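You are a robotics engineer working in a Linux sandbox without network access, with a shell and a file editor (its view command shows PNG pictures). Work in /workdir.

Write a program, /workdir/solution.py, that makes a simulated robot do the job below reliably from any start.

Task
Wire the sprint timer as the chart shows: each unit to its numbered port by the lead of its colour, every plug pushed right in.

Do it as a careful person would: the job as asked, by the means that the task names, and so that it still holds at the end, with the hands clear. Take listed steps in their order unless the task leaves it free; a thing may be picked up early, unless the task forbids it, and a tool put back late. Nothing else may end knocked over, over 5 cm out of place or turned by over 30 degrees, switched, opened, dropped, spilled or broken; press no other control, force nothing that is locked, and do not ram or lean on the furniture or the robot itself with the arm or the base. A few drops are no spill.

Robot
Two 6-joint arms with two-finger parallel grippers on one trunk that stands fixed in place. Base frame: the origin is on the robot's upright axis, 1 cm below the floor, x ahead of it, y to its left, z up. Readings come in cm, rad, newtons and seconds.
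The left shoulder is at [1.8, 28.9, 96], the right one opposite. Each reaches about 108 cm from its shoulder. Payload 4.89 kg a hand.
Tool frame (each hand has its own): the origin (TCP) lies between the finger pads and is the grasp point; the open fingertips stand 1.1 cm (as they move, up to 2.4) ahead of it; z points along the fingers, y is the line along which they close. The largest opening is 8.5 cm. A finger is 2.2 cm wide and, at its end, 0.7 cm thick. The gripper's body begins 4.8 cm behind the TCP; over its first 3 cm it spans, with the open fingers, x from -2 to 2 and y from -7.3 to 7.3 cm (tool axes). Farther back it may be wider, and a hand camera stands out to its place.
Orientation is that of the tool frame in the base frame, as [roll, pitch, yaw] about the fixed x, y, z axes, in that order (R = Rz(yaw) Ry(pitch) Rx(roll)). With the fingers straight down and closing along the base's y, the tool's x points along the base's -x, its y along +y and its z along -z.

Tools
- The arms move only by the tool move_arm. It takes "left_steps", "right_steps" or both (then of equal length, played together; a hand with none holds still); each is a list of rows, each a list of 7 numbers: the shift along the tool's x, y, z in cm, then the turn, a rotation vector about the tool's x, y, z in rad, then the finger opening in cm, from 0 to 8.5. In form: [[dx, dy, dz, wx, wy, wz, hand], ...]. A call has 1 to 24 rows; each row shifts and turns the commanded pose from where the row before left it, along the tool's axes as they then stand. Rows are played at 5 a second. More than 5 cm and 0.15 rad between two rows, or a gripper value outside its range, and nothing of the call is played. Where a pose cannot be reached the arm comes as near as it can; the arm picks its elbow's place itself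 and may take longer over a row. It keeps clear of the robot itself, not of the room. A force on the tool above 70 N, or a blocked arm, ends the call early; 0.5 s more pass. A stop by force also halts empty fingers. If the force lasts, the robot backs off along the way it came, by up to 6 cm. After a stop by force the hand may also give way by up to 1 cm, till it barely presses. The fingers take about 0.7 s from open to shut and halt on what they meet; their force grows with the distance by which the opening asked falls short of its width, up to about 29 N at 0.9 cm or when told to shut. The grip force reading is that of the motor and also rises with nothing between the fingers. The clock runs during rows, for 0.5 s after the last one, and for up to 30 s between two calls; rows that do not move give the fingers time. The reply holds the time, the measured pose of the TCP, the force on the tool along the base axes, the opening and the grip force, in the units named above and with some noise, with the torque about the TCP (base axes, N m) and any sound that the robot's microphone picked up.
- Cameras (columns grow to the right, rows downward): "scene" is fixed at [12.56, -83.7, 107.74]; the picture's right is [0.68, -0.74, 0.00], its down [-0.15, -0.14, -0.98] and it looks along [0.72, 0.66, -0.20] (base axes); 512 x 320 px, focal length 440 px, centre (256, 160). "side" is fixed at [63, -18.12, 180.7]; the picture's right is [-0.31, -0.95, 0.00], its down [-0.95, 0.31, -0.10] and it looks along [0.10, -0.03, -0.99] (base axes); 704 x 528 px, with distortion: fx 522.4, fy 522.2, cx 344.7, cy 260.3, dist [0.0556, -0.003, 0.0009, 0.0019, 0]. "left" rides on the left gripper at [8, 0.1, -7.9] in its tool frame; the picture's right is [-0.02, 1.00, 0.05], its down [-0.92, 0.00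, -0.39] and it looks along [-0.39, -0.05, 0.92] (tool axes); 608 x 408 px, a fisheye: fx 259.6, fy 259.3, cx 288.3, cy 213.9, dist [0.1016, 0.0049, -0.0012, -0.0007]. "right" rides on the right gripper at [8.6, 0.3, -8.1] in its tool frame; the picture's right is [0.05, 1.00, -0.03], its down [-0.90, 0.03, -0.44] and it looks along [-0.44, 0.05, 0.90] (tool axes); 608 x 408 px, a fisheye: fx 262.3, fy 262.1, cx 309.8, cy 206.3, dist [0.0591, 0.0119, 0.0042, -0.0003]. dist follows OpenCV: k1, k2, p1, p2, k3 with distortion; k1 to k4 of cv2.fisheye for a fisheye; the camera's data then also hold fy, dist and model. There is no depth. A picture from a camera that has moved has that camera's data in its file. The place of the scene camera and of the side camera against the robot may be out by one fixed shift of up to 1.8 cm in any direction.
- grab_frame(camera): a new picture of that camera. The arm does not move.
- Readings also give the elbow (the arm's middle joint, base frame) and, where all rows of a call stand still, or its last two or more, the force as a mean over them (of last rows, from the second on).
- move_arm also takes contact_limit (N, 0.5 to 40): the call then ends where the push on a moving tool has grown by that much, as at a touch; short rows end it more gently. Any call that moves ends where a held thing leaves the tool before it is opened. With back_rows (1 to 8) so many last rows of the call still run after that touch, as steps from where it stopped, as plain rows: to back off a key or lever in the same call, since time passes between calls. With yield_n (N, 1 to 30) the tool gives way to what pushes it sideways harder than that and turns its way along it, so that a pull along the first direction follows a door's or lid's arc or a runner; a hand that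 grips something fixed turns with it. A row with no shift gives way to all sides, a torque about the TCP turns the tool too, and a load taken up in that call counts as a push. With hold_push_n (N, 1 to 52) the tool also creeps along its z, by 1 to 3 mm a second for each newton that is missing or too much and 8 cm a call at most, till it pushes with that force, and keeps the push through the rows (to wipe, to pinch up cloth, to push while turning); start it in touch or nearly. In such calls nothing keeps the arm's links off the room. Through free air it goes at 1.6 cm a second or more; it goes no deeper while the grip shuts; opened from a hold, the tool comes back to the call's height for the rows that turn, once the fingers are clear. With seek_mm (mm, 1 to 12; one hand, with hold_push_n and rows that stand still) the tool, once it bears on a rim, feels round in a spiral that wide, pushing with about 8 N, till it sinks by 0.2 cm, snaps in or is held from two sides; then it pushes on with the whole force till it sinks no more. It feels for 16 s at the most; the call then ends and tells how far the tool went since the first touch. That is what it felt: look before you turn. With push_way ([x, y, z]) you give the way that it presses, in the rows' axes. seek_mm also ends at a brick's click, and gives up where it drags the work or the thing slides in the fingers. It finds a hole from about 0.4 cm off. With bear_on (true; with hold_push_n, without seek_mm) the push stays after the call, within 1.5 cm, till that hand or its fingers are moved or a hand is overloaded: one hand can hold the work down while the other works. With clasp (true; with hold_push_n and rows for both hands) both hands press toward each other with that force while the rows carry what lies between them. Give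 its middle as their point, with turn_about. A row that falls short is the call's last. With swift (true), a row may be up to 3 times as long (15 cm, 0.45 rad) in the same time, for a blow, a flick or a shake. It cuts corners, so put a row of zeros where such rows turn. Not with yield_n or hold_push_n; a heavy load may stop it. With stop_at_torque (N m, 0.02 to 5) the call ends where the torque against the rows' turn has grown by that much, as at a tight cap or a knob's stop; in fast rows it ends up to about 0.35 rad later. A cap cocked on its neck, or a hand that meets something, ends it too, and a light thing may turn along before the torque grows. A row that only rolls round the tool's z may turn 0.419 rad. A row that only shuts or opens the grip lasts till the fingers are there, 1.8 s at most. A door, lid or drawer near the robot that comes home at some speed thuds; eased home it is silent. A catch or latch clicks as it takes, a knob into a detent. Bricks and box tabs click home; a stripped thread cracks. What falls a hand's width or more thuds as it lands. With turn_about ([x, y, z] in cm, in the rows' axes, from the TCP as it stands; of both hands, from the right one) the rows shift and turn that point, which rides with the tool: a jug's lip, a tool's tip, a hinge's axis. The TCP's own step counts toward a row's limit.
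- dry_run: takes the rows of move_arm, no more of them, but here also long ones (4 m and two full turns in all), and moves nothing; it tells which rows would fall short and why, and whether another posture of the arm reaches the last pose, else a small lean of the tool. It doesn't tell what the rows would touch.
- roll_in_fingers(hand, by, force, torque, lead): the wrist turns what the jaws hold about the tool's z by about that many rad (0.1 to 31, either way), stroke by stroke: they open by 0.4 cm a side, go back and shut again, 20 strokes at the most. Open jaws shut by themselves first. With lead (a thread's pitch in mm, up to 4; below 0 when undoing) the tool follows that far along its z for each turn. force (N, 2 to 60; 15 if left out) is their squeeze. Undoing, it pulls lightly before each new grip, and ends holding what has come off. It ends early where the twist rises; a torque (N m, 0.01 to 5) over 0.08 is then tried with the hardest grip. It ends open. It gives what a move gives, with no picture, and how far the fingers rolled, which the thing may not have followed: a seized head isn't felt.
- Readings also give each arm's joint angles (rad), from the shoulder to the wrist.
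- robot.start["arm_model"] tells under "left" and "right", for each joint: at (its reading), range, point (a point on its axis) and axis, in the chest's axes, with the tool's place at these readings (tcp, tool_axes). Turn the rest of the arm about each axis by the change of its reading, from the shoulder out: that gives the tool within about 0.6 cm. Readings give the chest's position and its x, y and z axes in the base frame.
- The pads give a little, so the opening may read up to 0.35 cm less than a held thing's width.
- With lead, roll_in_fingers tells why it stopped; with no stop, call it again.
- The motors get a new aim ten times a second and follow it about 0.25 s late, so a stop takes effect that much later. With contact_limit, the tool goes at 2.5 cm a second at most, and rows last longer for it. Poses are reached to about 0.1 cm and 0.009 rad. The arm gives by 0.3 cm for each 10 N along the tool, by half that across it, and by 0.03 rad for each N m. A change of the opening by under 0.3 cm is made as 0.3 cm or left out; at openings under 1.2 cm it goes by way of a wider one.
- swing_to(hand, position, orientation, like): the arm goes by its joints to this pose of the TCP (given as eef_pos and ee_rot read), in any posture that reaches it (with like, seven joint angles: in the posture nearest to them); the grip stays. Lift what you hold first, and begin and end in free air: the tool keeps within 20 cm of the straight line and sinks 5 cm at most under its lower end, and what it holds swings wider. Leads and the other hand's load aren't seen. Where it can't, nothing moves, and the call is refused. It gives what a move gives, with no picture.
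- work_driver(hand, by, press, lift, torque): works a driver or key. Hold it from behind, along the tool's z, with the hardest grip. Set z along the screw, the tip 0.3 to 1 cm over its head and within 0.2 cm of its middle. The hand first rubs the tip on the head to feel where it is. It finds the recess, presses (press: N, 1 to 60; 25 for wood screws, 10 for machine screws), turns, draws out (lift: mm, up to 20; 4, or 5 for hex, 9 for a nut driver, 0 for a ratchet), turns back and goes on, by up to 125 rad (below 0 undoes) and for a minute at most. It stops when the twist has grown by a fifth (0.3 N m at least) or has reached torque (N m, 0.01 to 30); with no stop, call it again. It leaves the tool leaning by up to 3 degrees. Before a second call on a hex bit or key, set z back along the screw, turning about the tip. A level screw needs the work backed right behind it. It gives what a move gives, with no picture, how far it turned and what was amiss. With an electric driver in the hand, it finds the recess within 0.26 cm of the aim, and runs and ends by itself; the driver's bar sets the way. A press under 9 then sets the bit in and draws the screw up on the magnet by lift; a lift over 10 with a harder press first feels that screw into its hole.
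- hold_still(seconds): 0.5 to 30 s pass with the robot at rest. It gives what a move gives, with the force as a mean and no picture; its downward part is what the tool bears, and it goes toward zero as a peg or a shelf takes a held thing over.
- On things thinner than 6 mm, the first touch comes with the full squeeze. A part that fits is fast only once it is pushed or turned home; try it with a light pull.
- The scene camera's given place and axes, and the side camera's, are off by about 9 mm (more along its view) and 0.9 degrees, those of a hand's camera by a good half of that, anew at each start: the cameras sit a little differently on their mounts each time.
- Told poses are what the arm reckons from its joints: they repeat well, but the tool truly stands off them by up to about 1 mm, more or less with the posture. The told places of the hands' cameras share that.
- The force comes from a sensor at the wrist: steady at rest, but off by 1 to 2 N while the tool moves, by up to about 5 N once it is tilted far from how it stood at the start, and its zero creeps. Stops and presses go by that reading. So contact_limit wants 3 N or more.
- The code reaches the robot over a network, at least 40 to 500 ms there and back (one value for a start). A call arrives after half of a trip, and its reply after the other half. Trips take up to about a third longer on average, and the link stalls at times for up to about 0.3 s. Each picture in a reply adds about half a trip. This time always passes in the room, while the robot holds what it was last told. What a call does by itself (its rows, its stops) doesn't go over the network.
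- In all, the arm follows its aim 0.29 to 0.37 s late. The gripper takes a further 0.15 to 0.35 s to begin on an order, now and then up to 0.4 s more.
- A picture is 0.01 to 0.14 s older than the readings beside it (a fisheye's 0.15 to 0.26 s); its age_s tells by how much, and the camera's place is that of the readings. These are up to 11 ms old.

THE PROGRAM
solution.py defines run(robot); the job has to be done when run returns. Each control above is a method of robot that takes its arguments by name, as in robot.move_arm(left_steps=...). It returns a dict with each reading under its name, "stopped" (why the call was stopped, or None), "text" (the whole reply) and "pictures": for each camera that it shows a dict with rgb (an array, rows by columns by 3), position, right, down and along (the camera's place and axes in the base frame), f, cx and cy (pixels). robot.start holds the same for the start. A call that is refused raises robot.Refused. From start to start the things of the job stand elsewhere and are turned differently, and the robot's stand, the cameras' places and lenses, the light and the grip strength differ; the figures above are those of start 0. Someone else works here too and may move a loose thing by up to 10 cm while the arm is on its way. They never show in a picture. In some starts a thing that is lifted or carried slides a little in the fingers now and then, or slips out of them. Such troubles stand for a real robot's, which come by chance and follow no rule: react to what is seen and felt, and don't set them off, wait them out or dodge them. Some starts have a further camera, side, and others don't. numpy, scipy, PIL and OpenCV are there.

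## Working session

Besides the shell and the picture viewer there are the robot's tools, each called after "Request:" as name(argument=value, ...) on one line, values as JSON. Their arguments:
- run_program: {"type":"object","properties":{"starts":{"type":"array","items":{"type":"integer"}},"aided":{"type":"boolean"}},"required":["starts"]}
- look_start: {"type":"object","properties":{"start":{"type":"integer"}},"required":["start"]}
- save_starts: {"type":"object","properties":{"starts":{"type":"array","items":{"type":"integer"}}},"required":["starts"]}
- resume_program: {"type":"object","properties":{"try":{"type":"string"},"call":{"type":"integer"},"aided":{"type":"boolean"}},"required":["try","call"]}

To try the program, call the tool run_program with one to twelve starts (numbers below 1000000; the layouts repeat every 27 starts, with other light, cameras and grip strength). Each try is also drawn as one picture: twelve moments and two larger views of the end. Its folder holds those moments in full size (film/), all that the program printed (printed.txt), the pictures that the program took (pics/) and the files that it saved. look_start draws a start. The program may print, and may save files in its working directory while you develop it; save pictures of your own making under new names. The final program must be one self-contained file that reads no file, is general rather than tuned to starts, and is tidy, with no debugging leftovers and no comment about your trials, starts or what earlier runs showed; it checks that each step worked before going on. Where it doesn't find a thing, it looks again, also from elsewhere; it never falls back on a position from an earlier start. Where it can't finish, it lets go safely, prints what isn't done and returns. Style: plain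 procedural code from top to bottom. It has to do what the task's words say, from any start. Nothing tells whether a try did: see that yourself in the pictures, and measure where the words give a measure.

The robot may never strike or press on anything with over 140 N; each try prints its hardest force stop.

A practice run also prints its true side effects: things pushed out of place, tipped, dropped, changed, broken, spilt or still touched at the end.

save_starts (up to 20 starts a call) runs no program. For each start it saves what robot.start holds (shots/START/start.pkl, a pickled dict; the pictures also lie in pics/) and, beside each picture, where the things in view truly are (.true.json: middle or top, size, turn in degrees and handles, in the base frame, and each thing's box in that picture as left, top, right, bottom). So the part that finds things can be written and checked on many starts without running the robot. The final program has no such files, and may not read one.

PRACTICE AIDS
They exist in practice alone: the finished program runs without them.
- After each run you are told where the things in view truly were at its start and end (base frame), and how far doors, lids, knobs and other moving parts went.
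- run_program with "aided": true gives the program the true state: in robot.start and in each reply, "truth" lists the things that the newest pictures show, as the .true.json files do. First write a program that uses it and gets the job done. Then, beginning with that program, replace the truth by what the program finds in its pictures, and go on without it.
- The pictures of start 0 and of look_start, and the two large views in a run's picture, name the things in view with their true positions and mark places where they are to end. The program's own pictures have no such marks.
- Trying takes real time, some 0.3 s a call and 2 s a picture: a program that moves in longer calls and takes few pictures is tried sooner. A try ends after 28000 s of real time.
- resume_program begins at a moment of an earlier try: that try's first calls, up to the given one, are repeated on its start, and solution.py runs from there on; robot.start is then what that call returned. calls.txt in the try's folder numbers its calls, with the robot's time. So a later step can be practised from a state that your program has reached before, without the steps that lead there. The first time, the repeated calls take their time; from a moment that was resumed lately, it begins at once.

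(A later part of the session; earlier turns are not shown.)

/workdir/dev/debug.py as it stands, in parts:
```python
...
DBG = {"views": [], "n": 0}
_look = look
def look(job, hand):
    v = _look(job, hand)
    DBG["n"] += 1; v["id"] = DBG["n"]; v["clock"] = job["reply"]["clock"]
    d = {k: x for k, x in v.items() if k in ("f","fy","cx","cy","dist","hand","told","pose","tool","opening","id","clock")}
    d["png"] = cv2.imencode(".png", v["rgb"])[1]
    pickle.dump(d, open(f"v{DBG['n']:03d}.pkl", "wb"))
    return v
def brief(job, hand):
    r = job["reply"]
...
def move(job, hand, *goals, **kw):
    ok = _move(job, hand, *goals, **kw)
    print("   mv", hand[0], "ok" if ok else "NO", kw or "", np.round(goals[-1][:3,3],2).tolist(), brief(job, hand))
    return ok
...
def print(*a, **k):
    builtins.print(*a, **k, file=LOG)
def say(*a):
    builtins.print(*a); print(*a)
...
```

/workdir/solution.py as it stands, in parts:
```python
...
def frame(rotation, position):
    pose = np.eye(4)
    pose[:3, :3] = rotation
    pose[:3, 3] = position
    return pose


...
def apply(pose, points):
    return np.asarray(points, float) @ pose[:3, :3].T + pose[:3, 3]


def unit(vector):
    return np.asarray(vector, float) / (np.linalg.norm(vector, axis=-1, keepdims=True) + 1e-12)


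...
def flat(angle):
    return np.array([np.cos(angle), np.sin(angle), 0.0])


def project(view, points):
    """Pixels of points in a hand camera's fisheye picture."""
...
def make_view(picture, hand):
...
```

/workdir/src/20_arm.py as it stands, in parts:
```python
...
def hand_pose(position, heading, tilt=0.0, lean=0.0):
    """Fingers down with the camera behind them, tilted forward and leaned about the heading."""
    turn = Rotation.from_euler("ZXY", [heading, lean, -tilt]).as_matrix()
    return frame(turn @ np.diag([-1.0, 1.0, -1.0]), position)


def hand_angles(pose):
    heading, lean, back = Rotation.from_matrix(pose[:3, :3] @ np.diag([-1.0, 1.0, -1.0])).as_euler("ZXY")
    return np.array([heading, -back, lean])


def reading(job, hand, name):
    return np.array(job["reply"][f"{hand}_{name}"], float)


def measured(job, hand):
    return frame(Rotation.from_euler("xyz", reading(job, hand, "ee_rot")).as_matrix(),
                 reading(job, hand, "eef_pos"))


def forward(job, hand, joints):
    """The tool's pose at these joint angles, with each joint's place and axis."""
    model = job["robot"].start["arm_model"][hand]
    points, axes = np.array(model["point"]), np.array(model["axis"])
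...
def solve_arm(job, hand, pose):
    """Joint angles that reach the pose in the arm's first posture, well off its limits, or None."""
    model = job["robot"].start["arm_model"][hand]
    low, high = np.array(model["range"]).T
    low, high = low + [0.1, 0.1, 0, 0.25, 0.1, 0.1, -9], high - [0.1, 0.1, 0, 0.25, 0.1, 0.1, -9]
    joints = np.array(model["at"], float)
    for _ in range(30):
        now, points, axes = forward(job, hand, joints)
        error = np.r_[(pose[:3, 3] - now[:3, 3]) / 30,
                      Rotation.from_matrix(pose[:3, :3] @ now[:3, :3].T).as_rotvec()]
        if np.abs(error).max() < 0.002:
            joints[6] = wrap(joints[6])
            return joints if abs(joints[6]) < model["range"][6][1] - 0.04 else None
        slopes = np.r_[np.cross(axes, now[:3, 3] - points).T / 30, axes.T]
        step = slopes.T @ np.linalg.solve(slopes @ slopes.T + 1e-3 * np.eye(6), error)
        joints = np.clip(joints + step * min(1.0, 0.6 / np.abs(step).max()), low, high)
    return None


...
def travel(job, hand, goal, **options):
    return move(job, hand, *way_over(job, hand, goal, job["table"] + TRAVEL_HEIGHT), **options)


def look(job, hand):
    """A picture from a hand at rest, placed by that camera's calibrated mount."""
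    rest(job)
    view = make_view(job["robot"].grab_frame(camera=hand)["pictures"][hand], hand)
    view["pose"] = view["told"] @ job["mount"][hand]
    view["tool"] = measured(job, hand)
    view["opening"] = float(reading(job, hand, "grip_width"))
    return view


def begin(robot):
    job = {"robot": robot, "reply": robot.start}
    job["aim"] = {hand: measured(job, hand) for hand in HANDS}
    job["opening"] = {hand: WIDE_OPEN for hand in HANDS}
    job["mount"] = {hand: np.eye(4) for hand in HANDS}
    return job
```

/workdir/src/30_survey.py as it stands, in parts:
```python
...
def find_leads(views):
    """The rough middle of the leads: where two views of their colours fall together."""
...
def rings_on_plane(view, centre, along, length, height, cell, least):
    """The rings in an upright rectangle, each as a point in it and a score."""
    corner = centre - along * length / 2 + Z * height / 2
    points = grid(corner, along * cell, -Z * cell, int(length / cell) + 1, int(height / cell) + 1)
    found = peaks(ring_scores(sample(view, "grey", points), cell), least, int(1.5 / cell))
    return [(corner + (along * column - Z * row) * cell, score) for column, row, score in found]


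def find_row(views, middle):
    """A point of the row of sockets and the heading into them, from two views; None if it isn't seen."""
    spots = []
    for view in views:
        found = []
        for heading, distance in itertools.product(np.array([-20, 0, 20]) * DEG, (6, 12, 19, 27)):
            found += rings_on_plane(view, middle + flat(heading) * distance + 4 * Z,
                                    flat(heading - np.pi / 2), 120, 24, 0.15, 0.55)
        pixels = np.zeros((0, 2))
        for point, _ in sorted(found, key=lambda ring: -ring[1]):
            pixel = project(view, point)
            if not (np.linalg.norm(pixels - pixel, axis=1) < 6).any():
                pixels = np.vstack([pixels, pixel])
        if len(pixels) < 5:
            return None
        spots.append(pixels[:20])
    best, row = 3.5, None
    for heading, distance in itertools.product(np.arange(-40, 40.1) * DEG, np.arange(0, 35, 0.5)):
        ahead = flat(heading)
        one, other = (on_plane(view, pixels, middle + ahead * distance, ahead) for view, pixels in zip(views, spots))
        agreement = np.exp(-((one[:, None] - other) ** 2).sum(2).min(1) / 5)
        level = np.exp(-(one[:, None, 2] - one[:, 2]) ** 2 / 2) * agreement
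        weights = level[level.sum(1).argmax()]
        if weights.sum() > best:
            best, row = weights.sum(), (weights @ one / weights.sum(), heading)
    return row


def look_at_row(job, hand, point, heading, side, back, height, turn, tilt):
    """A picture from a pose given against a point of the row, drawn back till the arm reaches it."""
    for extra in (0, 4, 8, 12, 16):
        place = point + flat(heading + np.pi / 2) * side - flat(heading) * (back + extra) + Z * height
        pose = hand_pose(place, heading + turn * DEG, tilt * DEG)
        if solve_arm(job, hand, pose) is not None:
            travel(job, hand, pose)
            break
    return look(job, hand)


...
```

View /tmp/a.png

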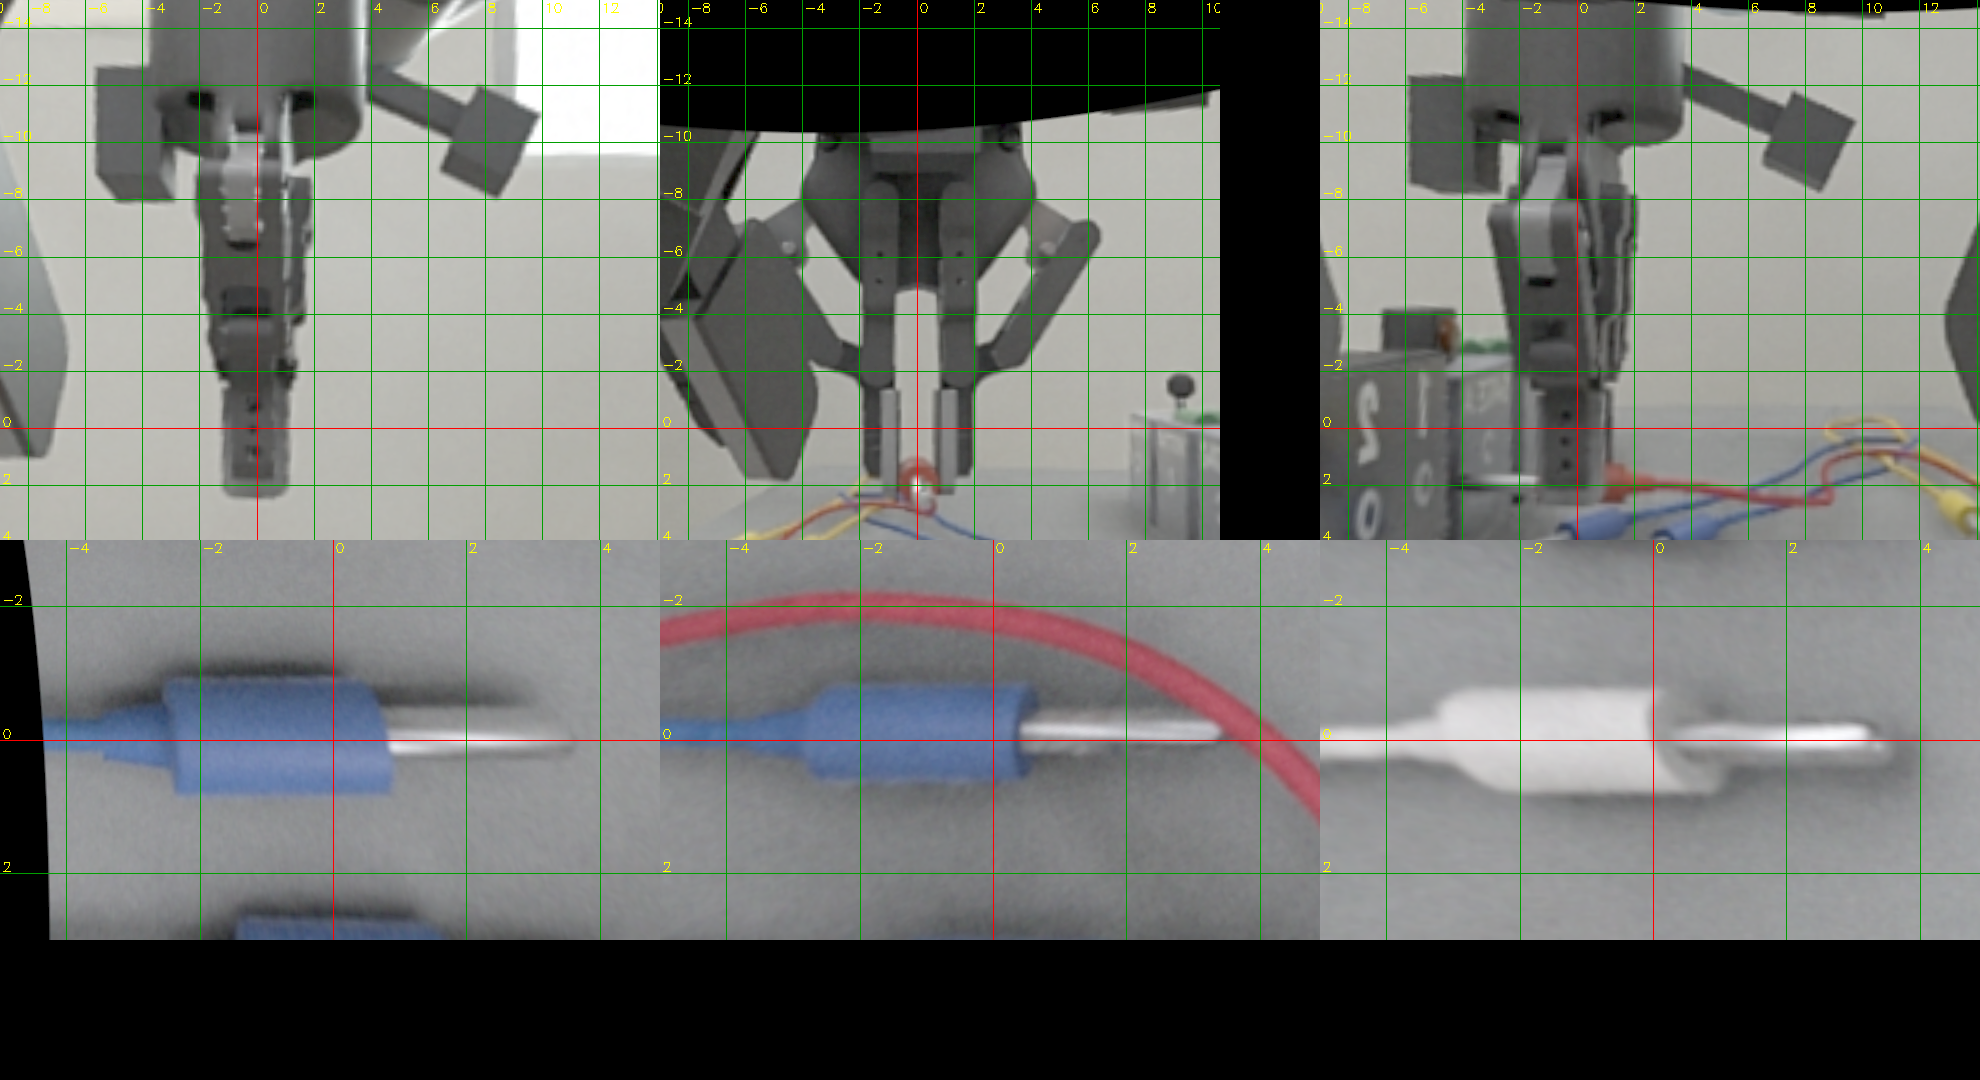

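Request:
run_program(starts=[2], aided=true)

```text
start 2: the program ran to its end; ended at 182 s after 112 calls; force stops 0; side effects: none; picture: runs/007_start2/film.png
truly, at the start (base frame, cm): green lead middle [53.0, -31.4, 74.1]; green plug middle [51.0, -14.0, 74.5], turned 0.0 degrees; green plug middle [55.0, -14.0, 74.5], turned 0.0 degrees; red lead middle [60.5, 19.6, 74.3]; red plug middle [60.9, 2.5, 74.5], turned -172.0 degrees; red plug middle [64.9, 3.1, 74.5], turned -173.0 degrees; yellow lead middle [57.9, 33.0, 74.3]; yellow plug middle [54.0, 16.0, 74.5], turned 175.0 degrees; yellow plug middle [57.6, 15.7, 74.5], turned 175.0 degrees; white lead middle [70.5, -22.9, 74.1]; white plug middle [69.7, -5.5, 74.5], turned -4.0 degrees; white plug middle [73.7, -5.8, 74.5], turned -4.0 degrees; blue lead middle [63.6, 26.9, 74.2]; blue plug middle [70.5, 11.6, 74.5], turned -150.0 degrees; blue plug middle [74.4, 12.5, 74.5], turned -148.0 degrees; orange lead middle [61.0, -25.4, 74.1]
truly, at the end (base frame, cm): green lead middle [59.9, -10.6, 75.1]; green plug middle [75.1, -3.5, 75.4], turned -80.0 degrees; green plug middle [77.9, -10.4, 77.8], turned -91.0 degrees; red lead middle [64.1, 12.4, 75.5]; red plug middle [78.1, 2.8, 77.8], turned -90.0 degrees; red plug middle [78.1, 7.2, 77.8], turned -91.0 degrees; yellow lead middle [57.9, 33.0, 74.3]; yellow plug middle [53.9, 16.0, 74.5], turned 175.0 degrees; yellow plug middle [57.6, 15.7, 74.5], turned 176.0 degrees; white lead middle [68.8, -23.3, 74.7]; white plug middle [76.9, -14.8, 77.8], turned -91.0 degrees; white plug middle [73.6, -5.7, 74.5], turned -4.0 degrees; blue lead middle [63.6, 26.9, 74.2]; blue plug middle [70.4, 11.5, 74.5], turned -150.0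 degrees; blue plug middle [74.4, 12.5, 74.5], turned -148.0 degrees; orange lead middle [61.0, -25.4, 74.1]
```

```bash
cd /workdir; d=$(ls -d runs/* | tail -1); sed 's/ g=[0-9.]*//; s/   mv l //; s/stopped in row \([0-9]*\) (left hand): the force on the tool changed.*/STOP\1/' $d/log.txt | cut -c1-400 | grep -v "'step': 0.7\|'step': 1.5"
```

```text
   mv r ok  [55.0, -45.0, 105.0] t=2.4 p=[55.03, -44.98, 104.98] a=[-0.0, 0.1, -0.0] F=[0.9, 0.5, -0.4] M=[-0.07, 0.14, -0.01] w=8.53  
===== red (0, 0.15, 0)
ok  [64.75, 4.29, 79.42] t=7.1 p=[64.71, 4.27, 79.47] a=[-82.9, -0.1, -0.2] F=[0.3, 0.3, -0.1] M=[-0.03, 0.05, 0.01] w=3.25  
ok  [64.75, 4.29, 76.42] t=10.7 p=[64.75, 4.29, 76.45] a=[-82.9, -0.1, -0.2] F=[0.0, 0.0, -0.1] M=[-0.01, 0.03, 0.01] w=1.4  
ok  [73.37, 7.38, 79.71] t=14.6 p=[73.33, 7.43, 79.77] a=[-0.9, -0.1, -0.1] F=[0.1, -0.1, -0.1] M=[0.01, 0.03, 0.0] w=1.4  
[([60.9, 2.5, 74.5], -172.0, 90), ([74.6, 7.4, 77.8], -91.0, 90)]
ok {'step': 0.1, 'contact_limit': 5} [74.67, 7.37, 79.71] t=19.9 p=[74.59, 7.29, 79.75] a=[-1.2, -0.2, -0.3] F=[-1.6, -4.7, 0.2] M=[-0.04, 0.0, -0.18] w=1.4  
[([60.9, 2.5, 74.5], -172.0, 90), ([75.8, 7.3, 77.8], -91.0, 90)]
ok {'step': 0.2, 'contact_limit': 35} [76.97, 7.35, 79.71] t=23.6 p=[76.28, 7.23, 79.69] a=[-1.0, -1.2, -0.2] F=[-19.7, -2.5, 2.4] M=[-0.02, 0.36, -0.03] w=1.4  
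ok  [77.22, 7.34, 79.71] t=24.7 p=[76.54, 7.22, 79.69] a=[-1.0, -1.2, -0.2] F=[-20.8, -3.0, 3.7] M=[0.0, 0.35, -0.04] w=1.4  
ok  [77.47, 7.34, 79.71] t=25.8 p=[76.77, 7.22, 79.69] a=[-1.0, -1.3, -0.2] F=[-21.6, -3.0, 3.8] M=[-0.05, 0.35, -0.02] w=1.36  
ok  [77.72, 7.34, 79.71] t=26.8 p=[76.95, 7.21, 79.69] a=[-1.0, -1.3, -0.2] F=[-23.0, -2.5, 4.0] M=[-0.05, 0.35, 0.01] w=1.36  ['heard: snap']
ok  [77.97, 7.33, 79.71] t=27.9 p=[76.97, 7.21, 79.69] a=[-1.0, -1.5, -0.1] F=[-28.4, -1.6, 5.7] M=[-0.01, 0.38, -0.01] w=1.36  
ok  [78.22, 7.33, 79.71] t=29.0 p=[77.06, 7.19, 79.65] a=[-0.7, -1.1, -0.1] F=[-36.6, 1.0, 6.9] M=[0.17, 0.4, 0.02] w=1.36  
NO  [78.47, 7.33, 79.71] t=30.1 p=[77.11, 7.18, 79.63] a=[-0.6, -0.2, -0.2] F=[-46.0, 2.0, 5.0] M=[-0.63, -1.26, 0.17] w=1.36  
[([60.9, 2.5, 74.5], -172.0, 90), ([78.1, 7.2, 77.8], -91.0, 91)]
ok  [77.11, 7.18, 79.63] t=34.7 p=[77.16, 7.18, 79.62] a=[-0.6, 0.8, -0.4] F=[-0.5, 0.4, 0.1] M=[-0.07, -0.06, 0.02] w=3.25  
[([60.9, 2.5, 74.5], -172.0, 90), ([78.1, 7.2, 77.8], -91.0, 91)]
===== red (0, 0, 0.2)
ok  [60.68, 4.04, 79.57] t=42.2 p=[60.68, 4.0, 79.53] a=[-82.2, 9.9, 0.1] F=[-1.2, 0.4, -0.3] M=[-0.07, -0.17, 0.04] w=3.25  
ok  [60.68, 4.04, 76.57] t=45.6 p=[60.65, 4.04, 76.59] a=[-82.2, 9.9, 0.2] F=[-0.5, -0.3, 0.2] M=[0.05, -0.07, 0.02] w=1.4  
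ok  [72.97, 2.85, 80.06] t=49.5 p=[72.94, 2.84, 80.06] a=[-0.6, 10.0, 0.2] F=[0.2, -0.2, 0.5] M=[0.02, 0.05, 0.0] w=1.4  
[([74.6, 2.8, 78.0], -91.0, 90), ([78.1, 7.2, 77.8], -91.0, 90)]
NO {'step': 0.1, 'contact_limit': 5} [74.27, 2.83, 80.06] t=54.0 p=[73.68, 2.84, 80.04] a=[-0.6, 10.0, 0.1] F=[-0.4, 0.2, -1.3] M=[-0.02, 0.03, -0.01] w=1.4 STOP10
[([75.3, 2.8, 78.0], -91.0, 89), ([78.1, 7.2, 77.8], -91.0, 90)]
t=62.5 p=[76.66, 2.76, 79.9] a=[-0.5, 5.4, 0.8] F=[-2.0, 0.5, -0.8] M=[-0.03, 0.0, -0.02] w=1.4 stopped in row 3 (left hand): it sank and bears again, or is held from two sides; the commanded pose is now the measured one ['the left tool went since the first touch: [2.14, -0.05, -0.12]', 'heard: snap']
[([78.1, 2.8, 77.8], -90.0, 90), ([78.1, 7.2, 77.8], -91.0, 90)]
[([78.1, 2.8, 77.8], -90.0, 90), ([78.1, 7.2, 77.8], -91.0, 90)]
ok  [76.66, 2.76, 79.9] t=66.2 p=[76.66, 2.76, 79.9] a=[-0.5, 5.5, 0.8] F=[-0.3, 0.2, -0.3] M=[-0.03, -0.04, 0.0] w=3.16  
[([78.1, 2.8, 77.8], -90.0, 90), ([78.1, 7.2, 77.8], -91.0, 90)]
===== white (0, 0.3, 0)
ok  [69.59, -7.05, 79.57] t=73.8 p=[69.62, -7.03, 79.58] a=[86.0, 10.0, 0.1] F=[0.9, 0.3, -0.1] M=[-0.04, 0.12, 0.04] w=3.16  
ok  [69.59, -7.05, 76.57] t=77.4 p=[69.61, -7.03, 76.61] a=[86.0, 10.0, 0.1] F=[1.0, -0.2, 0.1] M=[0.04, 0.11, 0.03] w=1.4  
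ok  [72.78, -14.43, 79.86] t=81.5 p=[72.85, -14.42, 79.91] a=[-0.6, 9.8, -0.2] F=[0.4, 0.0, -0.2] M=[-0.01, 0.07, 0.01] w=1.4  
[([74.4, -14.4, 77.9], -90.0, 90), ([73.7, -5.8, 74.5], -4.0, 90)]
NO {'step': 0.1, 'contact_limit': 5} [74.08, -14.44, 79.86] t=85.8 p=[73.34, -14.39, 79.84] a=[-0.6, 9.8, -0.2] F=[-0.5, 0.4, -0.4] M=[-0.08, 0.05, -0.01] w=1.4 STOP8
[([74.9, -14.4, 77.8], -90.0, 90), ([73.7, -5.8, 74.5], -4.0, 90)]
t=95.6 p=[75.76, -14.75, 79.97] a=[-1.2, 0.9, -0.6] F=[-1.7, 0.0, -0.3] M=[-0.05, 0.01, 0.0] w=1.4 stopped in row 3 (left hand): it sank and bears again, or is held from two sides; the commanded pose is now the measured one ['the left tool went since the first touch: [2.41, -0.28, 0.13]']
[([76.9, -14.8, 77.8], -91.0, 90), ([73.7, -5.8, 74.5], -4.0, 90)]
[([76.9, -14.8, 77.8], -91.0, 90), ([73.7, -5.8, 74.5], -4.0, 90)]
ok  [75.76, -14.75, 79.97] t=99.3 p=[75.76, -14.75, 79.97] a=[-1.1, 0.9, -0.5] F=[-0.1, 0.1, -0.3] M=[-0.02, -0.01, 0.01] w=3.2  
[([76.9, -14.8, 77.8], -91.0, 90), ([73.7, -5.8, 74.5], -4.0, 90)]
===== green (0, 0, -0.35)
ok  [55.0, -15.56, 79.57] t=106.9 p=[55.01, -15.61, 79.64] a=[90.0, 10.1, -0.1] F=[1.6, 0.1, 0.0] M=[-0.01, 0.21, 0.06] w=3.16  
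ok  [55.0, -15.56, 76.57] t=110.5 p=[55.03, -15.54, 76.56] a=[90.0, 10.1, -0.1] F=[1.2, 0.4, 0.3] M=[-0.06, 0.16, 0.05] w=1.4  
ok  [72.82, -10.34, 79.51] t=114.6 p=[72.9, -10.35, 79.54] a=[-0.5, 10.1, 0.1] F=[0.7, 0.1, 0.0] M=[-0.03, 0.11, 0.0] w=1.4  
[([50.8, -13.6, 74.5], -10.0, 90), ([74.4, -10.3, 77.5], -90.0, 90)]
NO {'step': 0.1, 'contact_limit': 5} [74.12, -10.35, 79.51] t=119.0 p=[73.42, -10.33, 79.56] a=[-0.4, 10.0, 0.1] F=[-0.1, 0.1, -0.4] M=[-0.05, 0.07, 0.0] w=1.4 STOP9
[([50.8, -13.6, 74.5], -10.0, 90), ([74.9, -10.3, 77.5], -90.0, 90)]
t=128.5 p=[76.81, -10.48, 79.95] a=[-0.6, 1.1, 1.4] F=[-2.2, -0.5, -0.2] M=[-0.02, -0.02, -0.01] w=1.4 stopped in row 3 (left hand): it sank and bears again, or is held from two sides; the commanded pose is now the measured one ['the left tool went since the first touch: [3.39, -0.12, 0.38]', 'heard: snap']
[([50.8, -13.6, 74.5], -10.0, 90), ([77.9, -10.4, 77.9], -91.0, 89)]
[([50.8, -13.6, 74.5], -10.0, 90), ([77.9, -10.4, 77.9], -91.0, 89)]
ok  [76.81, -10.48, 79.95] t=132.2 p=[76.81, -10.48, 79.95] a=[-0.6, 1.1, 1.4] F=[0.0, -0.2, -0.5] M=[0.01, -0.01, 0.0] w=3.16  
[([50.8, -13.6, 74.5], -10.0, 90), ([77.9, -10.4, 77.9], -91.0, 89)]
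===== green (0, 0, 0.6)
ok  [51.0, -15.56, 79.57] t=139.8 p=[51.06, -15.56, 79.6] a=[90.0, 9.9, 0.1] F=[1.4, 0.1, 0.3] M=[-0.02, 0.19, 0.05] w=3.16  
ok  [51.0, -15.56, 76.57] t=143.4 p=[51.04, -15.55, 76.59] a=[90.0, 9.9, 0.1] F=[1.3, 0.3, -0.2] M=[-0.03, 0.2, 0.05] w=1.4  
ok  [72.87, -5.94, 80.46] t=147.3 p=[72.84, -5.95, 80.43] a=[-0.8, 10.0, -0.2] F=[-3.9, 0.3, 1.3] M=[-0.02, 0.05, 0.02] w=1.4  
[([75.0, -5.9, 78.4], -90.0, 93), ([77.9, -10.4, 77.8], -90.0, 90)]
NO {'step': 0.1, 'contact_limit': 5} [74.17, -5.95, 80.46] t=150.6 p=[72.84, -5.92, 80.35] a=[-0.8, 10.0, -0.2] F=[-0.6, 0.1, -0.2] M=[-0.02, 0.11, 0.0] w=1.4 STOP4
[([75.0, -5.9, 78.4], -90.0, 93), ([77.9, -10.4, 77.8], -90.0, 90)]
t=170.0 p=[72.91, -5.3, 80.58] a=[-0.7, 9.3, -0.1] F=[-7.5, 0.3, -2.7] M=[-0.01, 0.3, 0.01] w=1.4  ['the left tool went since the first touch: [0.07, 0.62, 0.07]']
[([75.0, -5.3, 78.6], -91.0, 95), ([77.9, -10.4, 77.8], -91.0, 90)]
[([75.0, -5.3, 78.6], -91.0, 95), ([77.9, -10.4, 77.8], -91.0, 90)]
ok  [72.91, -5.3, 80.58] t=174.3 p=[72.91, -5.3, 80.6] a=[-0.8, 9.3, -0.2] F=[0.2, 0.0, -0.1] M=[-0.01, 0.03, -0.01] w=3.16  
[([75.1, -3.5, 75.4], -80.0, 84), ([77.9, -10.4, 77.8], -91.0, 90)]
ok  [62.0, 0.0, 100.0] t=180.1 p=[62.12, -0.04, 100.1] a=[0.1, 0.9, 0.0] F=[0.5, 0.2, -0.6] M=[-0.04, 0.06, -0.01] w=3.16  
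```

```bash
cd /workdir; python3 - <<'E'
import re
p='src/20_arm.py'; s=open(p).read()
s=s.replace('''def measured(job, hand):
    return frame(Rotation.from_euler("xyz", reading(job, hand, "ee_rot")).as_matrix(),
                 reading(job, hand, "eef_pos"))
''','''def measured(job, hand):
    turn = Rotation.from_euler("xyz", reading(job, hand, "ee_rot")).as_matrix()
    return job["to_bench"][hand] @ frame(turn, reading(job, hand, "eef_pos"))


def force(job, hand):
    return job["to_bench"][hand][:3, :3] @ reading(job, hand, "ft_force")
''')
s=s.replace('''    joints = np.array(model["at"], float)
''','''    joints = np.array(model["at"], float)
    pose = np.linalg.solve(job["to_bench"][hand], pose)
''')
s=s.replace('''job["table"] + TRAVEL_HEIGHT''','TRAVEL_HEIGHT')
s=s.replace('''view["pose"] = view["told"] @ job["mount"][hand]''','''view["pose"] = job["to_bench"][hand] @ view["told"] @ job["mount"][hand]''')
s=s.replace('''    job = {"robot": robot, "reply": robot.start}
''','''    job = {"robot": robot, "reply": robot.start}
    job["to_bench"] = {hand: np.eye(4) for hand in HANDS}
''')
s+='''

def change_frame(job, hand, origin):
    """Reckon this hand's poses from now on in the frame that has this pose."""
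    job["to_bench"][hand] = np.linalg.solve(origin, job["to_bench"][hand])
    job["aim"][hand] = np.linalg.solve(origin, job["aim"][hand])
'''
open(p,'w').write(s)
p='src/30_survey.py'; s=open(p).read()
s=s[:s.index('def look_at_row')]
s+='''def go_near(job, hand, position, heading, tilt):
    """Travel to a pose for looking, drawn back or pushed out till the arm reaches it."""
    for extra in (0, -4, 4, -8, 8, -12, -16):
        pose = hand_pose(position + extra * X, heading * DEG, tilt * DEG)
        if (extra <= 0 or position[2] > 20) and solve_arm(job, hand, pose) is not None:
            return travel(job, hand, pose)
    return False


def park(job, hand):
    if abs(job["aim"][hand][1, 3]) < PARKING[1] - 1 or job["aim"][hand][2, 3] < PARKING[2] - 1:
        go_near(job, hand, PARKING * [1, SIDE[hand], 1], 0, 0)


def find_bench(job):
    """Move the frame to the foot of the row of sockets; gives their places along it, or None."""
    middle = find_leads([make_view(job["robot"].start["pictures"][hand], hand) for hand in HANDS])
    for tilt in (15, 30):
        if middle is None:
            for hand in HANDS:
                move(job, hand, hand_pose(job["aim"][hand][:3, 3] + 4 * Z, 0, tilt * DEG))
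            middle = find_leads([look(job, hand) for hand in HANDS])
    if middle is None:
        return None
    middle[1] = np.mean([middle[1]] + [job["aim"][hand][1, 3] for hand in HANDS])
    for hand in HANDS:
        change_frame(job, hand, frame(np.eye(3), middle))
    for ahead, aside, height in ((-3, 16, 20), (4, 20, 20), (-10, 16, 18), (0, 26, 22)):
        for hand in HANDS:
            go_near(job, hand, np.array([ahead, aside * SIDE[hand], height]), 0, 40)
        views = [look(job, hand) for hand in HANDS]
        row = find_row(views)
        if row is None:
            continue
        point, along = row[0], flat(row[1] + np.pi / 2)
        places = np.sort([(ring - point) @ along for view in views
                          for ring, _ in rings_on_plane(view, point, along, 130, 5, 0.1, 0.55)])
        places = np.array([group.mean() for group in np.split(places, np.nonzero(np.diff(places) > 2.2)[0] + 1)])
        if len(places) == 2 * LEADS:
            origin = frame(Rotation.from_rotvec(row[1] * Z).as_matrix(),
                           point + along * places.mean() - SOCKET_HEIGHT * Z)
            for hand in HANDS:
                change_frame(job, hand, origin)
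            return places - places.mean()
    return None


def ring_pixel(view, point, reach):
    """Where the picture shows the ring that is expected at a point, if it shows it well."""
    sight = point - view["pose"][:3, 3]
    if unit(sight)[0] < 0.55 or np.linalg.norm(sight) > 42:
        return None
    found = rings_on_plane(view, point, -Y, 2.4 + 2 * reach, 2.4 + 2 * reach, 0.05, 0.72)
    return project(view, found[0][0]) if found else None


def calibrate(job, views, places):
    """Fit the cameras' mounts, the bench frame and the sockets to the rings seen. None if they don't fit."""

    def unpack(values):
        mounts, origins = {}, {}
        for hand, part in zip(HANDS, values[:12].reshape(2, 6)):
            mounts[hand] = frame(Rotation.from_rotvec(part[3:] * DEG).as_matrix(), part[:3])
            origins[hand] = frame(Rotation.from_rotvec(values[17] * DEG * Z).as_matrix(),
                                  values[15] * X + values[16] * Z + 0.02 * SIDE[hand] * values[12:15])
        for view in views:
            hand = view["hand"]
            view["pose"] = np.linalg.solve(origins[hand], job["to_bench"][hand] @ view["told"] @ mounts[hand])
        return mounts, origins, np.outer(values[18:], Y) + SOCKET_HEIGHT * Z

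    def misses(values):
        sockets = unpack(values)[2]
        return np.concatenate([(project(view, sockets[indices]) - pixels).ravel()
                               for view, indices, pixels in seen] + [0.5 * values[:15]])

    values = np.r_[np.zeros(18), places]
    for reach in (1.6, 0.5):
        sockets, seen = unpack(values)[2], []
        for view in views:
            pixels = [ring_pixel(view, socket, reach) for socket in sockets]
            indices = [index for index, pixel in enumerate(pixels) if pixel is not None]
            if indices:
                seen.append((view, indices, np.array([pixels[index] for index in indices])))
        fit = least_squares(misses, values, loss="soft_l1", f_scale=0.7)
        values = fit.x
    fewest = min(sum(view["hand"] == hand for view, _, _ in seen) for hand in HANDS)
    if fewest < 4 or np.abs(fit.fun).mean() > 0.6:
        return None
    job["mount"], origins, sockets = unpack(values)
    for hand in HANDS:
        change_frame(job, hand, origins[hand])
    return sockets


def survey(job):
    """Look at the row from several sides with each hand. Gives the sockets and the views."""
    places = find_bench(job)
    if places is None:
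        return None, []
    views = []
    for aside in (0, 3):
        for hand in HANDS:
            park(job, OTHER[hand])
            for x, y, z, heading, tilt in SURVEY_POSES:
                go_near(job, hand, np.array([x, (y + aside) * SIDE[hand], z]), heading * SIDE[hand], tilt)
                views.append(look(job, hand))
        sockets = calibrate(job, views, places)
        if sockets is not None:
            return sockets, views
    return None, views
'''
s=s.replace('def find_row(views, middle):','def find_row(views):').replace('middle + flat(heading) * distance + 4 * Z,\n                                    flat','flat(heading) * distance + SOCKET_HEIGHT * Z,\n                                    flat').replace('middle + ahead * distance','ahead * distance')
open(p,'w').write(s)
E
cat > src/00_head.py <<'E'
"""Wire the sprint timer as its chart shows."""
import itertools

import cv2
import numpy as np
from scipy import ndimage
from scipy.optimize import least_squares, linear_sum_assignment, minimize
from scipy.spatial.transform import Rotation

HANDS = ("left", "right")
SIDE = {"left": 1, "right": -1}
OTHER = {"left": "right", "right": "left"}
X, Y, Z = np.eye(3)
DEG = np.pi / 180

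LEADS = 6
SOCKET_HEIGHT = 4.0
RING_RADII = (0.4, 0.8)

WIDE_OPEN = 8.5
TRAVEL_HEIGHT = 15.0
PARKING = np.array([-20.0, 52.0, 30.0])
SURVEY_POSES = ((-6, 28, 12, 0, 35), (-10, 18, 10, 0, 0), (-12, 14, 12, -55, 10),
                (-12, 8, 12, 55, 10), (-6, 6, 12, 0, 35), (-12, 2, 15, 0, 50))
E
python3 - <<'E'
p='/workdir/dev/debug.py'; s=open(p).read()
s=s.replace('''    v = _look(job, hand)
''','''    rb = job["robot"]
    class Spy:
        def __getattr__(self, k): return getattr(rb, k)
        def grab_frame(self, **kw):
            r = rb.grab_frame(**kw); DBG["truth"] = r.get("truth"); return r
    job["robot"] = Spy()
    try: v = _look(job, hand)
    finally: job["robot"] = rb
    v["to_bench"] = job["to_bench"][hand].copy(); v["truth"] = DBG["truth"]
    import sys
    v["by"] = sys._getframe(1).f_code.co_name
''').replace('"opening","id","clock")','"opening","id","clock","to_bench","truth","by")').replace('''    return v
def brief''','''    print("   look", v["id"], hand, v["by"])
    return v
def brief''')
open(p,'w').write(s)
E
cat > dev/e6.py <<'E'
def run(robot):
    job = begin(robot)
    sockets, views = survey(job)
    say(sockets[:, 1], len(views))
    pickle.dump(dict(sockets=sockets, poses={v["id"]: v["pose"] for v in views}, to_bench=job["to_bench"], mount=job["mount"]), open("cal.pkl", "wb"))
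    hand = "right"
    go_near(job, hand, np.array([4, 0, 24.]), 0, 60); look(job, hand)
    T = {}
    for y in (-16, 16):
        go_near(job, hand, np.array([-10.5, y, 27.]), 0, -10); v = look(job, hand)
        for t in v["truth"]:
            if "plug" in t["name"]: T[t["name"]] = t
    park(job, "right"); hand = "left"
    go_near(job, hand, np.array([4, 0, 24.]), 0, 60); look(job, hand)
    for name in ("white plug", "red plug", "yellow plug"):
        t = T[name]; p = apply(job["to_bench"][hand], t["centre"])
        a = hand_angles(job["to_bench"][hand] @ hand_pose([0, 0, 0], (t["yaw"] + 90) * DEG))[0]
        for off in (0, 10):
            q = p + flat(a) * 6.5 + flat(a + np.pi / 2) * off * np.sign(np.sin(a)); q[2] = 14
            go_near(job, hand, q, a / DEG, -5); look(job, hand)
E
cat src/*.py dev/debug.py dev/e6.py > solution.py
```

```text
(no output)
```

Request:
run_program(starts=[0,4,9,16,20,22,23], aided=true)

```text
start 0: the program ran to its end; ended at 118 s after 87 calls; force stops 0; side effects: none; picture: runs/008_start0/film.png
truly, at the start (base frame, cm): green lead middle [62.4, -45.0, 75.2]; green plug middle [62.4, -27.6, 75.6], turned -7.0 degrees; green plug middle [66.5, -28.1, 75.6], turned -7.0 degrees; red lead middle [81.6, 5.3, 75.4]; red plug middle [75.0, -11.2, 75.6], turned 161.0 degrees; red plug middle [78.3, -11.3, 75.6], turned 162.0 degrees; yellow lead middle [72.7, 6.7, 75.2]; yellow plug middle [65.1, -9.0, 75.6], turned 161.0 degrees; yellow plug middle [68.9, -10.3, 75.6], turned 161.0 degrees; white lead middle [78.4, -50.9, 75.2]; white plug middle [78.4, -34.5, 75.7], turned 10.0 degrees; white plug middle [82.3, -33.8, 75.6], turned 11.0 degrees; blue lead middle [84.2, 6.4, 75.3]; blue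 plug middle [85.5, -10.8, 75.6], turned -174.0 degrees; blue plug middle [89.3, -10.4, 75.6], turned -176.0 degrees; orange lead middle [73.2, -40.4, 75.2]
truly, at the end (base frame, cm): green lead middle [62.4, -45.0, 75.2]; green plug middle [62.4, -27.6, 75.6], turned -7.0 degrees; green plug middle [66.5, -28.1, 75.6], turned -7.0 degrees; red lead middle [81.6, 5.3, 75.4]; red plug middle [75.0, -11.2, 75.6], turned 161.0 degrees; red plug middle [78.3, -11.3, 75.6], turned 162.0 degrees; yellow lead middle [72.7, 6.7, 75.2]; yellow plug middle [65.1, -9.0, 75.6], turned 161.0 degrees; yellow plug middle [68.9, -10.3, 75.6], turned 161.0 degrees; white lead middle [78.4, -50.9, 75.2]; white plug middle [78.4, -34.5, 75.7], turned 10.0 degrees; white plug middle [82.3, -33.8, 75.6], turned 11.0 degrees; blue lead middle [84.2, 6.4, 75.3]; blue plug middle [85.5, -10.8, 75.6], turned -174.0 degrees; blue plug middle [89.3, -10.4, 75.6], turned -176.0 degrees; orange lead middle [73.2, -40.4, 75.2]
[-37.283 -27.777 -18.289 -10.792  -6.401  -2.003   2.393   6.794  11.19   18.689  28.193  37.706] 12

start 4: the program ran to its end; ended at 133 s after 76 calls; force stops 0; side effects: none; picture: runs/008_start4/film.png
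truly, at the start (base frame, cm): green lead middle [51.1, -9.7, 72.0]; green plug middle [50.9, 7.3, 75.0], turned -14.0 degrees; green plug middle [54.9, 6.3, 75.0], turned -12.0 degrees; red lead middle [52.8, 46.0, 74.8]; red plug middle [55.6, 28.6, 75.0], turned -166.0 degrees; red plug middle [59.8, 30.1, 75.0], turned -162.0 degrees; yellow lead middle [51.4, 46.9, 74.9]; yellow plug middle [47.5, 30.0, 75.0], turned 173.0 degrees; yellow plug middle [51.5, 29.4, 75.0], turned 174.0 degrees; white lead middle [77.6, -6.5, 74.6]; white plug middle [71.0, 9.6, 75.0], turned 16.0 degrees; white plug middle [74.9, 10.7, 75.0], turned 16.0 degrees; blue lead middle [57.6, 44.4, 74.7]; blue plug middle [66.6, 29.0, 75.0], turned -146.0 degrees; blue plug middle [69.5, 32.2, 75.0], turned -142.0 degrees; orange lead middle [63.7, -17.6, 74.6]
truly, at the end (base frame, cm): green lead middle [51.1, -9.7, 72.0]; green plug middle [50.9, 7.3, 75.0], turned -14.0 degrees; green plug middle [54.9, 6.3, 75.0], turned -12.0 degrees; red lead middle [52.8, 46.0, 74.8]; red plug middle [55.6, 28.6, 75.0], turned -166.0 degrees; red plug middle [59.8, 30.1, 75.0], turned -162.0 degrees; yellow lead middle [51.4, 46.9, 74.9]; yellow plug middle [47.5, 30.0, 75.0], turned 173.0 degrees; yellow plug middle [51.5, 29.4, 75.0], turned 174.0 degrees; white lead middle [77.6, -6.5, 74.6]; white plug middle [71.0, 9.6, 75.0], turned 16.0 degrees; white plug middle [74.9, 10.7, 75.0], turned 16.0 degrees; blue lead middle [57.6, 44.4, 74.7]; blue plug middle [66.6, 29.0, 75.0], turned -146.0 degrees; blue plug middle [69.5, 32.2, 75.0], turned -142.0 degrees; orange lead middle [63.7, -17.6, 74.6]
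[-37.315 -27.816 -18.325 -10.823  -6.435  -2.032   2.365   6.768  11.158  18.669  28.176  37.699] 12

start 9: the program ran to its end; ended at 124 s after 76 calls; force stops 0; side effects: none; picture: runs/008_start9/film.png
truly, at the start (base frame, cm): green lead middle [43.1, -34.0, 69.2]; green plug middle [49.9, -20.0, 75.1], turned 145.0 degrees; green plug middle [52.4, -23.1, 75.1], turned 140.0 degrees; red lead middle [64.3, 26.9, 74.8]; red plug middle [60.9, 10.7, 75.1], turned -178.0 degrees; red plug middle [64.7, 8.8, 75.1], turned 174.0 degrees; yellow lead middle [59.9, 18.7, 74.7]; yellow plug middle [50.8, 3.7, 75.1], turned 158.0 degrees; yellow plug middle [54.5, 2.1, 75.1], turned 154.0 degrees; white lead middle [70.2, -27.8, 74.6]; white plug middle [70.2, -10.3, 75.1], turned -7.0 degrees; white plug middle [74.2, -10.8, 75.1], turned -7.0 degrees; blue lead middle [68.6, 13.4, 74.6]; blue plug middle [61.2, -2.3, 75.1], turned 160.0 degrees; blue plug middle [64.8, -3.6, 75.1], turned 160.0 degrees; orange lead middle [58.9, -31.0, 74.6]
truly, at the end (base frame, cm): green lead middle [43.1, -34.0, 69.2]; green plug middle [49.9, -20.0, 75.1], turned 145.0 degrees; green plug middle [52.4, -23.1, 75.1], turned 140.0 degrees; red lead middle [64.3, 26.9, 74.8]; red plug middle [60.9, 10.7, 75.1], turned -178.0 degrees; red plug middle [64.7, 8.8, 75.1], turned 174.0 degrees; yellow lead middle [59.9, 18.7, 74.7]; yellow plug middle [50.8, 3.7, 75.1], turned 158.0 degrees; yellow plug middle [54.5, 2.1, 75.1], turned 154.0 degrees; white lead middle [70.2, -27.8, 74.6]; white plug middle [70.2, -10.3, 75.1], turned -7.0 degrees; white plug middle [74.2, -10.8, 75.1], turned -7.0 degrees; blue lead middle [68.6, 13.4, 74.6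]; blue plug middle [61.2, -2.3, 75.1], turned 160.0 degrees; blue plug middle [64.8, -3.6, 75.1], turned 160.0 degrees; orange lead middle [58.9, -31.0, 74.6]
[-37.32  -27.816 -18.317 -10.81   -6.433  -2.035   2.371   6.765  11.165  18.671  28.168  37.68 ] 12

start 16: the program ran to its end; ended at 125 s after 75 calls; force stops 0; side effects: none; picture: runs/008_start16/film.png
truly, at the start (base frame, cm): green lead middle [64.6, -1.2, 73.5]; green plug middle [58.3, 14.3, 73.9], turned 4.0 degrees; green plug middle [61.7, 16.4, 73.9], turned 18.0 degrees; red lead middle [61.5, 54.3, 73.6]; red plug middle [61.0, 37.0, 73.9], turned -179.0 degrees; red plug middle [66.6, 37.3, 73.9], turned -172.0 degrees; yellow lead middle [60.6, 42.5, 73.5]; yellow plug middle [56.2, 25.5, 73.9], turned 175.0 degrees; yellow plug middle [60.0, 25.3, 73.9], turned 172.0 degrees; white lead middle [81.4, 6.7, 73.4]; white plug middle [75.3, 23.0, 73.9], turned 14.0 degrees; white plug middle [79.3, 24.0, 73.9], turned 14.0 degrees; blue lead middle [72.4, 49.2, 73.4]; blue plug middle [72.7, 31.8, 73.9], turned -173.0 degrees; blue plug middle [76.6, 32.3, 73.9], turned -173.0 degrees; orange lead middle [67.0, -8.4, 73.6]
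truly, at the end (base frame, cm): green lead middle [64.6, -1.2, 73.5]; green plug middle [58.3, 14.3, 73.9], turned 4.0 degrees; green plug middle [61.7, 16.4, 73.9], turned 18.0 degrees; red lead middle [61.5, 54.3, 73.6]; red plug middle [61.0, 37.0, 73.9], turned -179.0 degrees; red plug middle [66.6, 37.3, 73.9], turned -172.0 degrees; yellow lead middle [60.6, 42.5, 73.5]; yellow plug middle [56.2, 25.5, 73.9], turned 175.0 degrees; yellow plug middle [60.0, 25.3, 73.9], turned 172.0 degrees; white lead middle [81.4, 6.7, 73.4]; white plug middle [75.3, 23.0, 73.9], turned 14.0 degrees; white plug middle [79.3, 24.0, 73.9], turned 14.0 degrees; blue lead middle [72.4, 49.2, 73.4]; blue plug middle [72.7, 31.8, 73.9], turned -173.0 degrees; blue plug middle [76.6, 32.3, 73.9], turned -173.0 degrees; orange lead middle [67.0, -8.4, 73.6]
[-37.328 -27.823 -18.326 -10.822  -6.429  -2.031   2.367   6.773  11.161  18.664  28.167  37.666] 12

start 20: the program ran to its end; ended at 129 s after 75 calls; force stops 0; side effects: none; picture: runs/008_start20/film.png
truly, at the start (base frame, cm): green lead middle [45.4, -42.4, 73.4]; green plug middle [51.9, -26.2, 73.9], turned -29.0 degrees; green plug middle [55.4, -28.1, 73.9], turned -29.0 degrees; red lead middle [66.4, -2.1, 73.5]; red plug middle [62.6, -19.1, 73.9], turned 174.0 degrees; red plug middle [66.7, -19.5, 73.9], turned 174.0 degrees; yellow lead middle [59.4, 6.1, 73.5]; yellow plug middle [55.9, -10.9, 73.9], turned 175.0 degrees; yellow plug middle [59.9, -11.3, 73.9], turned 175.0 degrees; white lead middle [68.8, -55.6, 73.5]; white plug middle [67.2, -39.8, 73.9], turned 21.0 degrees; white plug middle [71.0, -38.3, 73.9], turned 21.0 degrees; blue lead middle [71.7, -11.8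, 73.5]; blue plug middle [68.8, -28.9, 73.9], turned 177.0 degrees; blue plug middle [72.8, -29.2, 73.9], turned 177.0 degrees; orange lead middle [57.4, -52.0, 73.5]
truly, at the end (base frame, cm): green lead middle [45.4, -42.4, 73.4]; green plug middle [51.9, -26.2, 73.9], turned -29.0 degrees; green plug middle [55.4, -28.1, 73.9], turned -29.0 degrees; red lead middle [66.4, -2.1, 73.5]; red plug middle [62.6, -19.1, 73.9], turned 174.0 degrees; red plug middle [66.7, -19.5, 73.9], turned 174.0 degrees; yellow lead middle [59.4, 6.1, 73.5]; yellow plug middle [55.9, -10.9, 73.9], turned 175.0 degrees; yellow plug middle [59.9, -11.3, 73.9], turned 175.0 degrees; white lead middle [68.8, -55.6, 73.5]; white plug middle [67.2, -39.8, 73.9], turned 21.0 degrees; white plug middle [71.0, -38.3, 73.9], turned 21.0 degrees; blue lead middle [71.7, -11.8, 73.5]; blue plug middle [68.8, -28.9, 73.9], turned 177.0 degrees; blue plug middle [72.8, -29.2, 73.9], turned 177.0 degrees; orange lead middle [57.4, -52.0, 73.5]
[-37.657 -28.184 -18.705 -11.211  -6.828  -2.424   1.979   6.383  10.784  18.292  27.789  37.296] 12

start 22: the program ran to its end; ended at 115 s after 75 calls; force stops 0; side effects: none; picture: runs/008_start22/film.png
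truly, at the start (base frame, cm): green lead middle [57.0, -32.4, 74.0]; green plug middle [56.1, -15.8, 74.3], turned -17.0 degrees; green plug middle [59.6, -14.6, 74.3], turned 0.0 degrees; red lead middle [70.3, 18.3, 73.8]; red plug middle [67.5, 1.1, 74.3], turned 178.0 degrees; red plug middle [71.5, 0.9, 74.3], turned 178.0 degrees; yellow lead middle [64.8, 27.4, 73.8]; yellow plug middle [59.5, 10.9, 74.3], turned 169.0 degrees; yellow plug middle [63.4, 10.1, 74.3], turned 169.0 degrees; white lead middle [74.7, -32.9, 73.8]; white plug middle [76.3, -15.5, 74.3], turned -12.0 degrees; white plug middle [80.3, -16.4, 74.3], turned -12.0 degrees; blue lead middle [83.1, 24.6, 73.8]; blue plug middle [78.4, 7.8, 74.3], turned 171.0 degrees; blue plug middle [82.3, 7.2, 74.3], turned 171.0 degrees; orange lead middle [61.9, -31.3, 73.8]
truly, at the end (base frame, cm): green lead middle [57.0, -32.4, 74.0]; green plug middle [56.1, -15.8, 74.3], turned -17.0 degrees; green plug middle [59.6, -14.6, 74.3], turned 0.0 degrees; red lead middle [70.3, 18.3, 73.8]; red plug middle [67.5, 1.1, 74.3], turned 178.0 degrees; red plug middle [71.5, 0.9, 74.3], turned 178.0 degrees; yellow lead middle [64.8, 27.4, 73.8]; yellow plug middle [59.5, 10.9, 74.3], turned 169.0 degrees; yellow plug middle [63.4, 10.1, 74.3], turned 169.0 degrees; white lead middle [74.7, -32.9, 73.8]; white plug middle [76.3, -15.5, 74.3], turned -12.0 degrees; white plug middle [80.3, -16.4, 74.3], turned -12.0 degrees; blue lead middle [83.1, 24.6, 73.8]; blue plug middle [78.4, 7.8, 74.3], turned 171.0 degrees; blue plug middle [82.3, 7.2, 74.3], turned 171.0 degrees; orange lead middle [61.9, -31.3, 73.8]
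[-37.373 -27.874 -18.383 -10.889  -6.505  -2.104   2.292   6.69   11.089  18.596  28.091  37.621] 12

start 23: the program ran to its end; ended at 111 s after 75 calls; force stops 0; side effects: none; picture: runs/008_start23/film.png
truly, at the start (base frame, cm): green lead middle [59.5, -29.1, 73.6]; green plug middle [55.6, -12.1, 74.0], turned 6.0 degrees; green plug middle [59.6, -11.7, 74.0], turned 6.0 degrees; red lead middle [52.7, 35.8, 73.6]; red plug middle [60.0, 19.8, 74.0], turned -153.0 degrees; red plug middle [63.2, 22.1, 74.0], turned -148.0 degrees; yellow lead middle [54.9, 19.3, 73.6]; yellow plug middle [54.1, 1.9, 74.0], turned -176.0 degrees; yellow plug middle [58.2, 2.3, 74.0], turned -176.0 degrees; white lead middle [80.1, -26.4, 73.6]; white plug middle [73.2, -10.4, 74.0], turned 17.0 degrees; white plug middle [77.1, -9.3, 74.0], turned 17.0 degrees; blue lead middle [68.6, 32.6, 73.6]; blue plug middle [70.3, 16.1, 74.0], turned 178.0 degrees; blue plug middle [74.2, 15.9, 74.0], turned 178.0 degrees; orange lead middle [66.7, -12.7, 73.5]
truly, at the end (base frame, cm): green lead middle [59.5, -29.1, 73.6]; green plug middle [55.6, -12.1, 74.0], turned 6.0 degrees; green plug middle [59.6, -11.7, 74.0], turned 6.0 degrees; red lead middle [52.7, 35.8, 73.6]; red plug middle [60.0, 19.8, 74.0], turned -153.0 degrees; red plug middle [63.2, 22.1, 74.0], turned -148.0 degrees; yellow lead middle [54.9, 19.3, 73.6]; yellow plug middle [54.1, 1.9, 74.0], turned -176.0 degrees; yellow plug middle [58.2, 2.3, 74.0], turned -176.0 degrees; white lead middle [80.1, -26.4, 73.6]; white plug middle [73.2, -10.4, 74.0], turned 17.0 degrees; white plug middle [77.1, -9.3, 74.0], turned 17.0 degrees; blue lead middle [68.6, 32.6, 73.6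]; blue plug middle [70.3, 16.1, 74.0], turned 178.0 degrees; blue plug middle [74.2, 15.9, 74.0], turned 178.0 degrees; orange lead middle [66.7, -12.7, 73.5]
[-37.259 -27.77  -18.276 -10.772  -6.383  -1.986   2.409   6.81   11.208  18.709  28.213  37.727] 12
```

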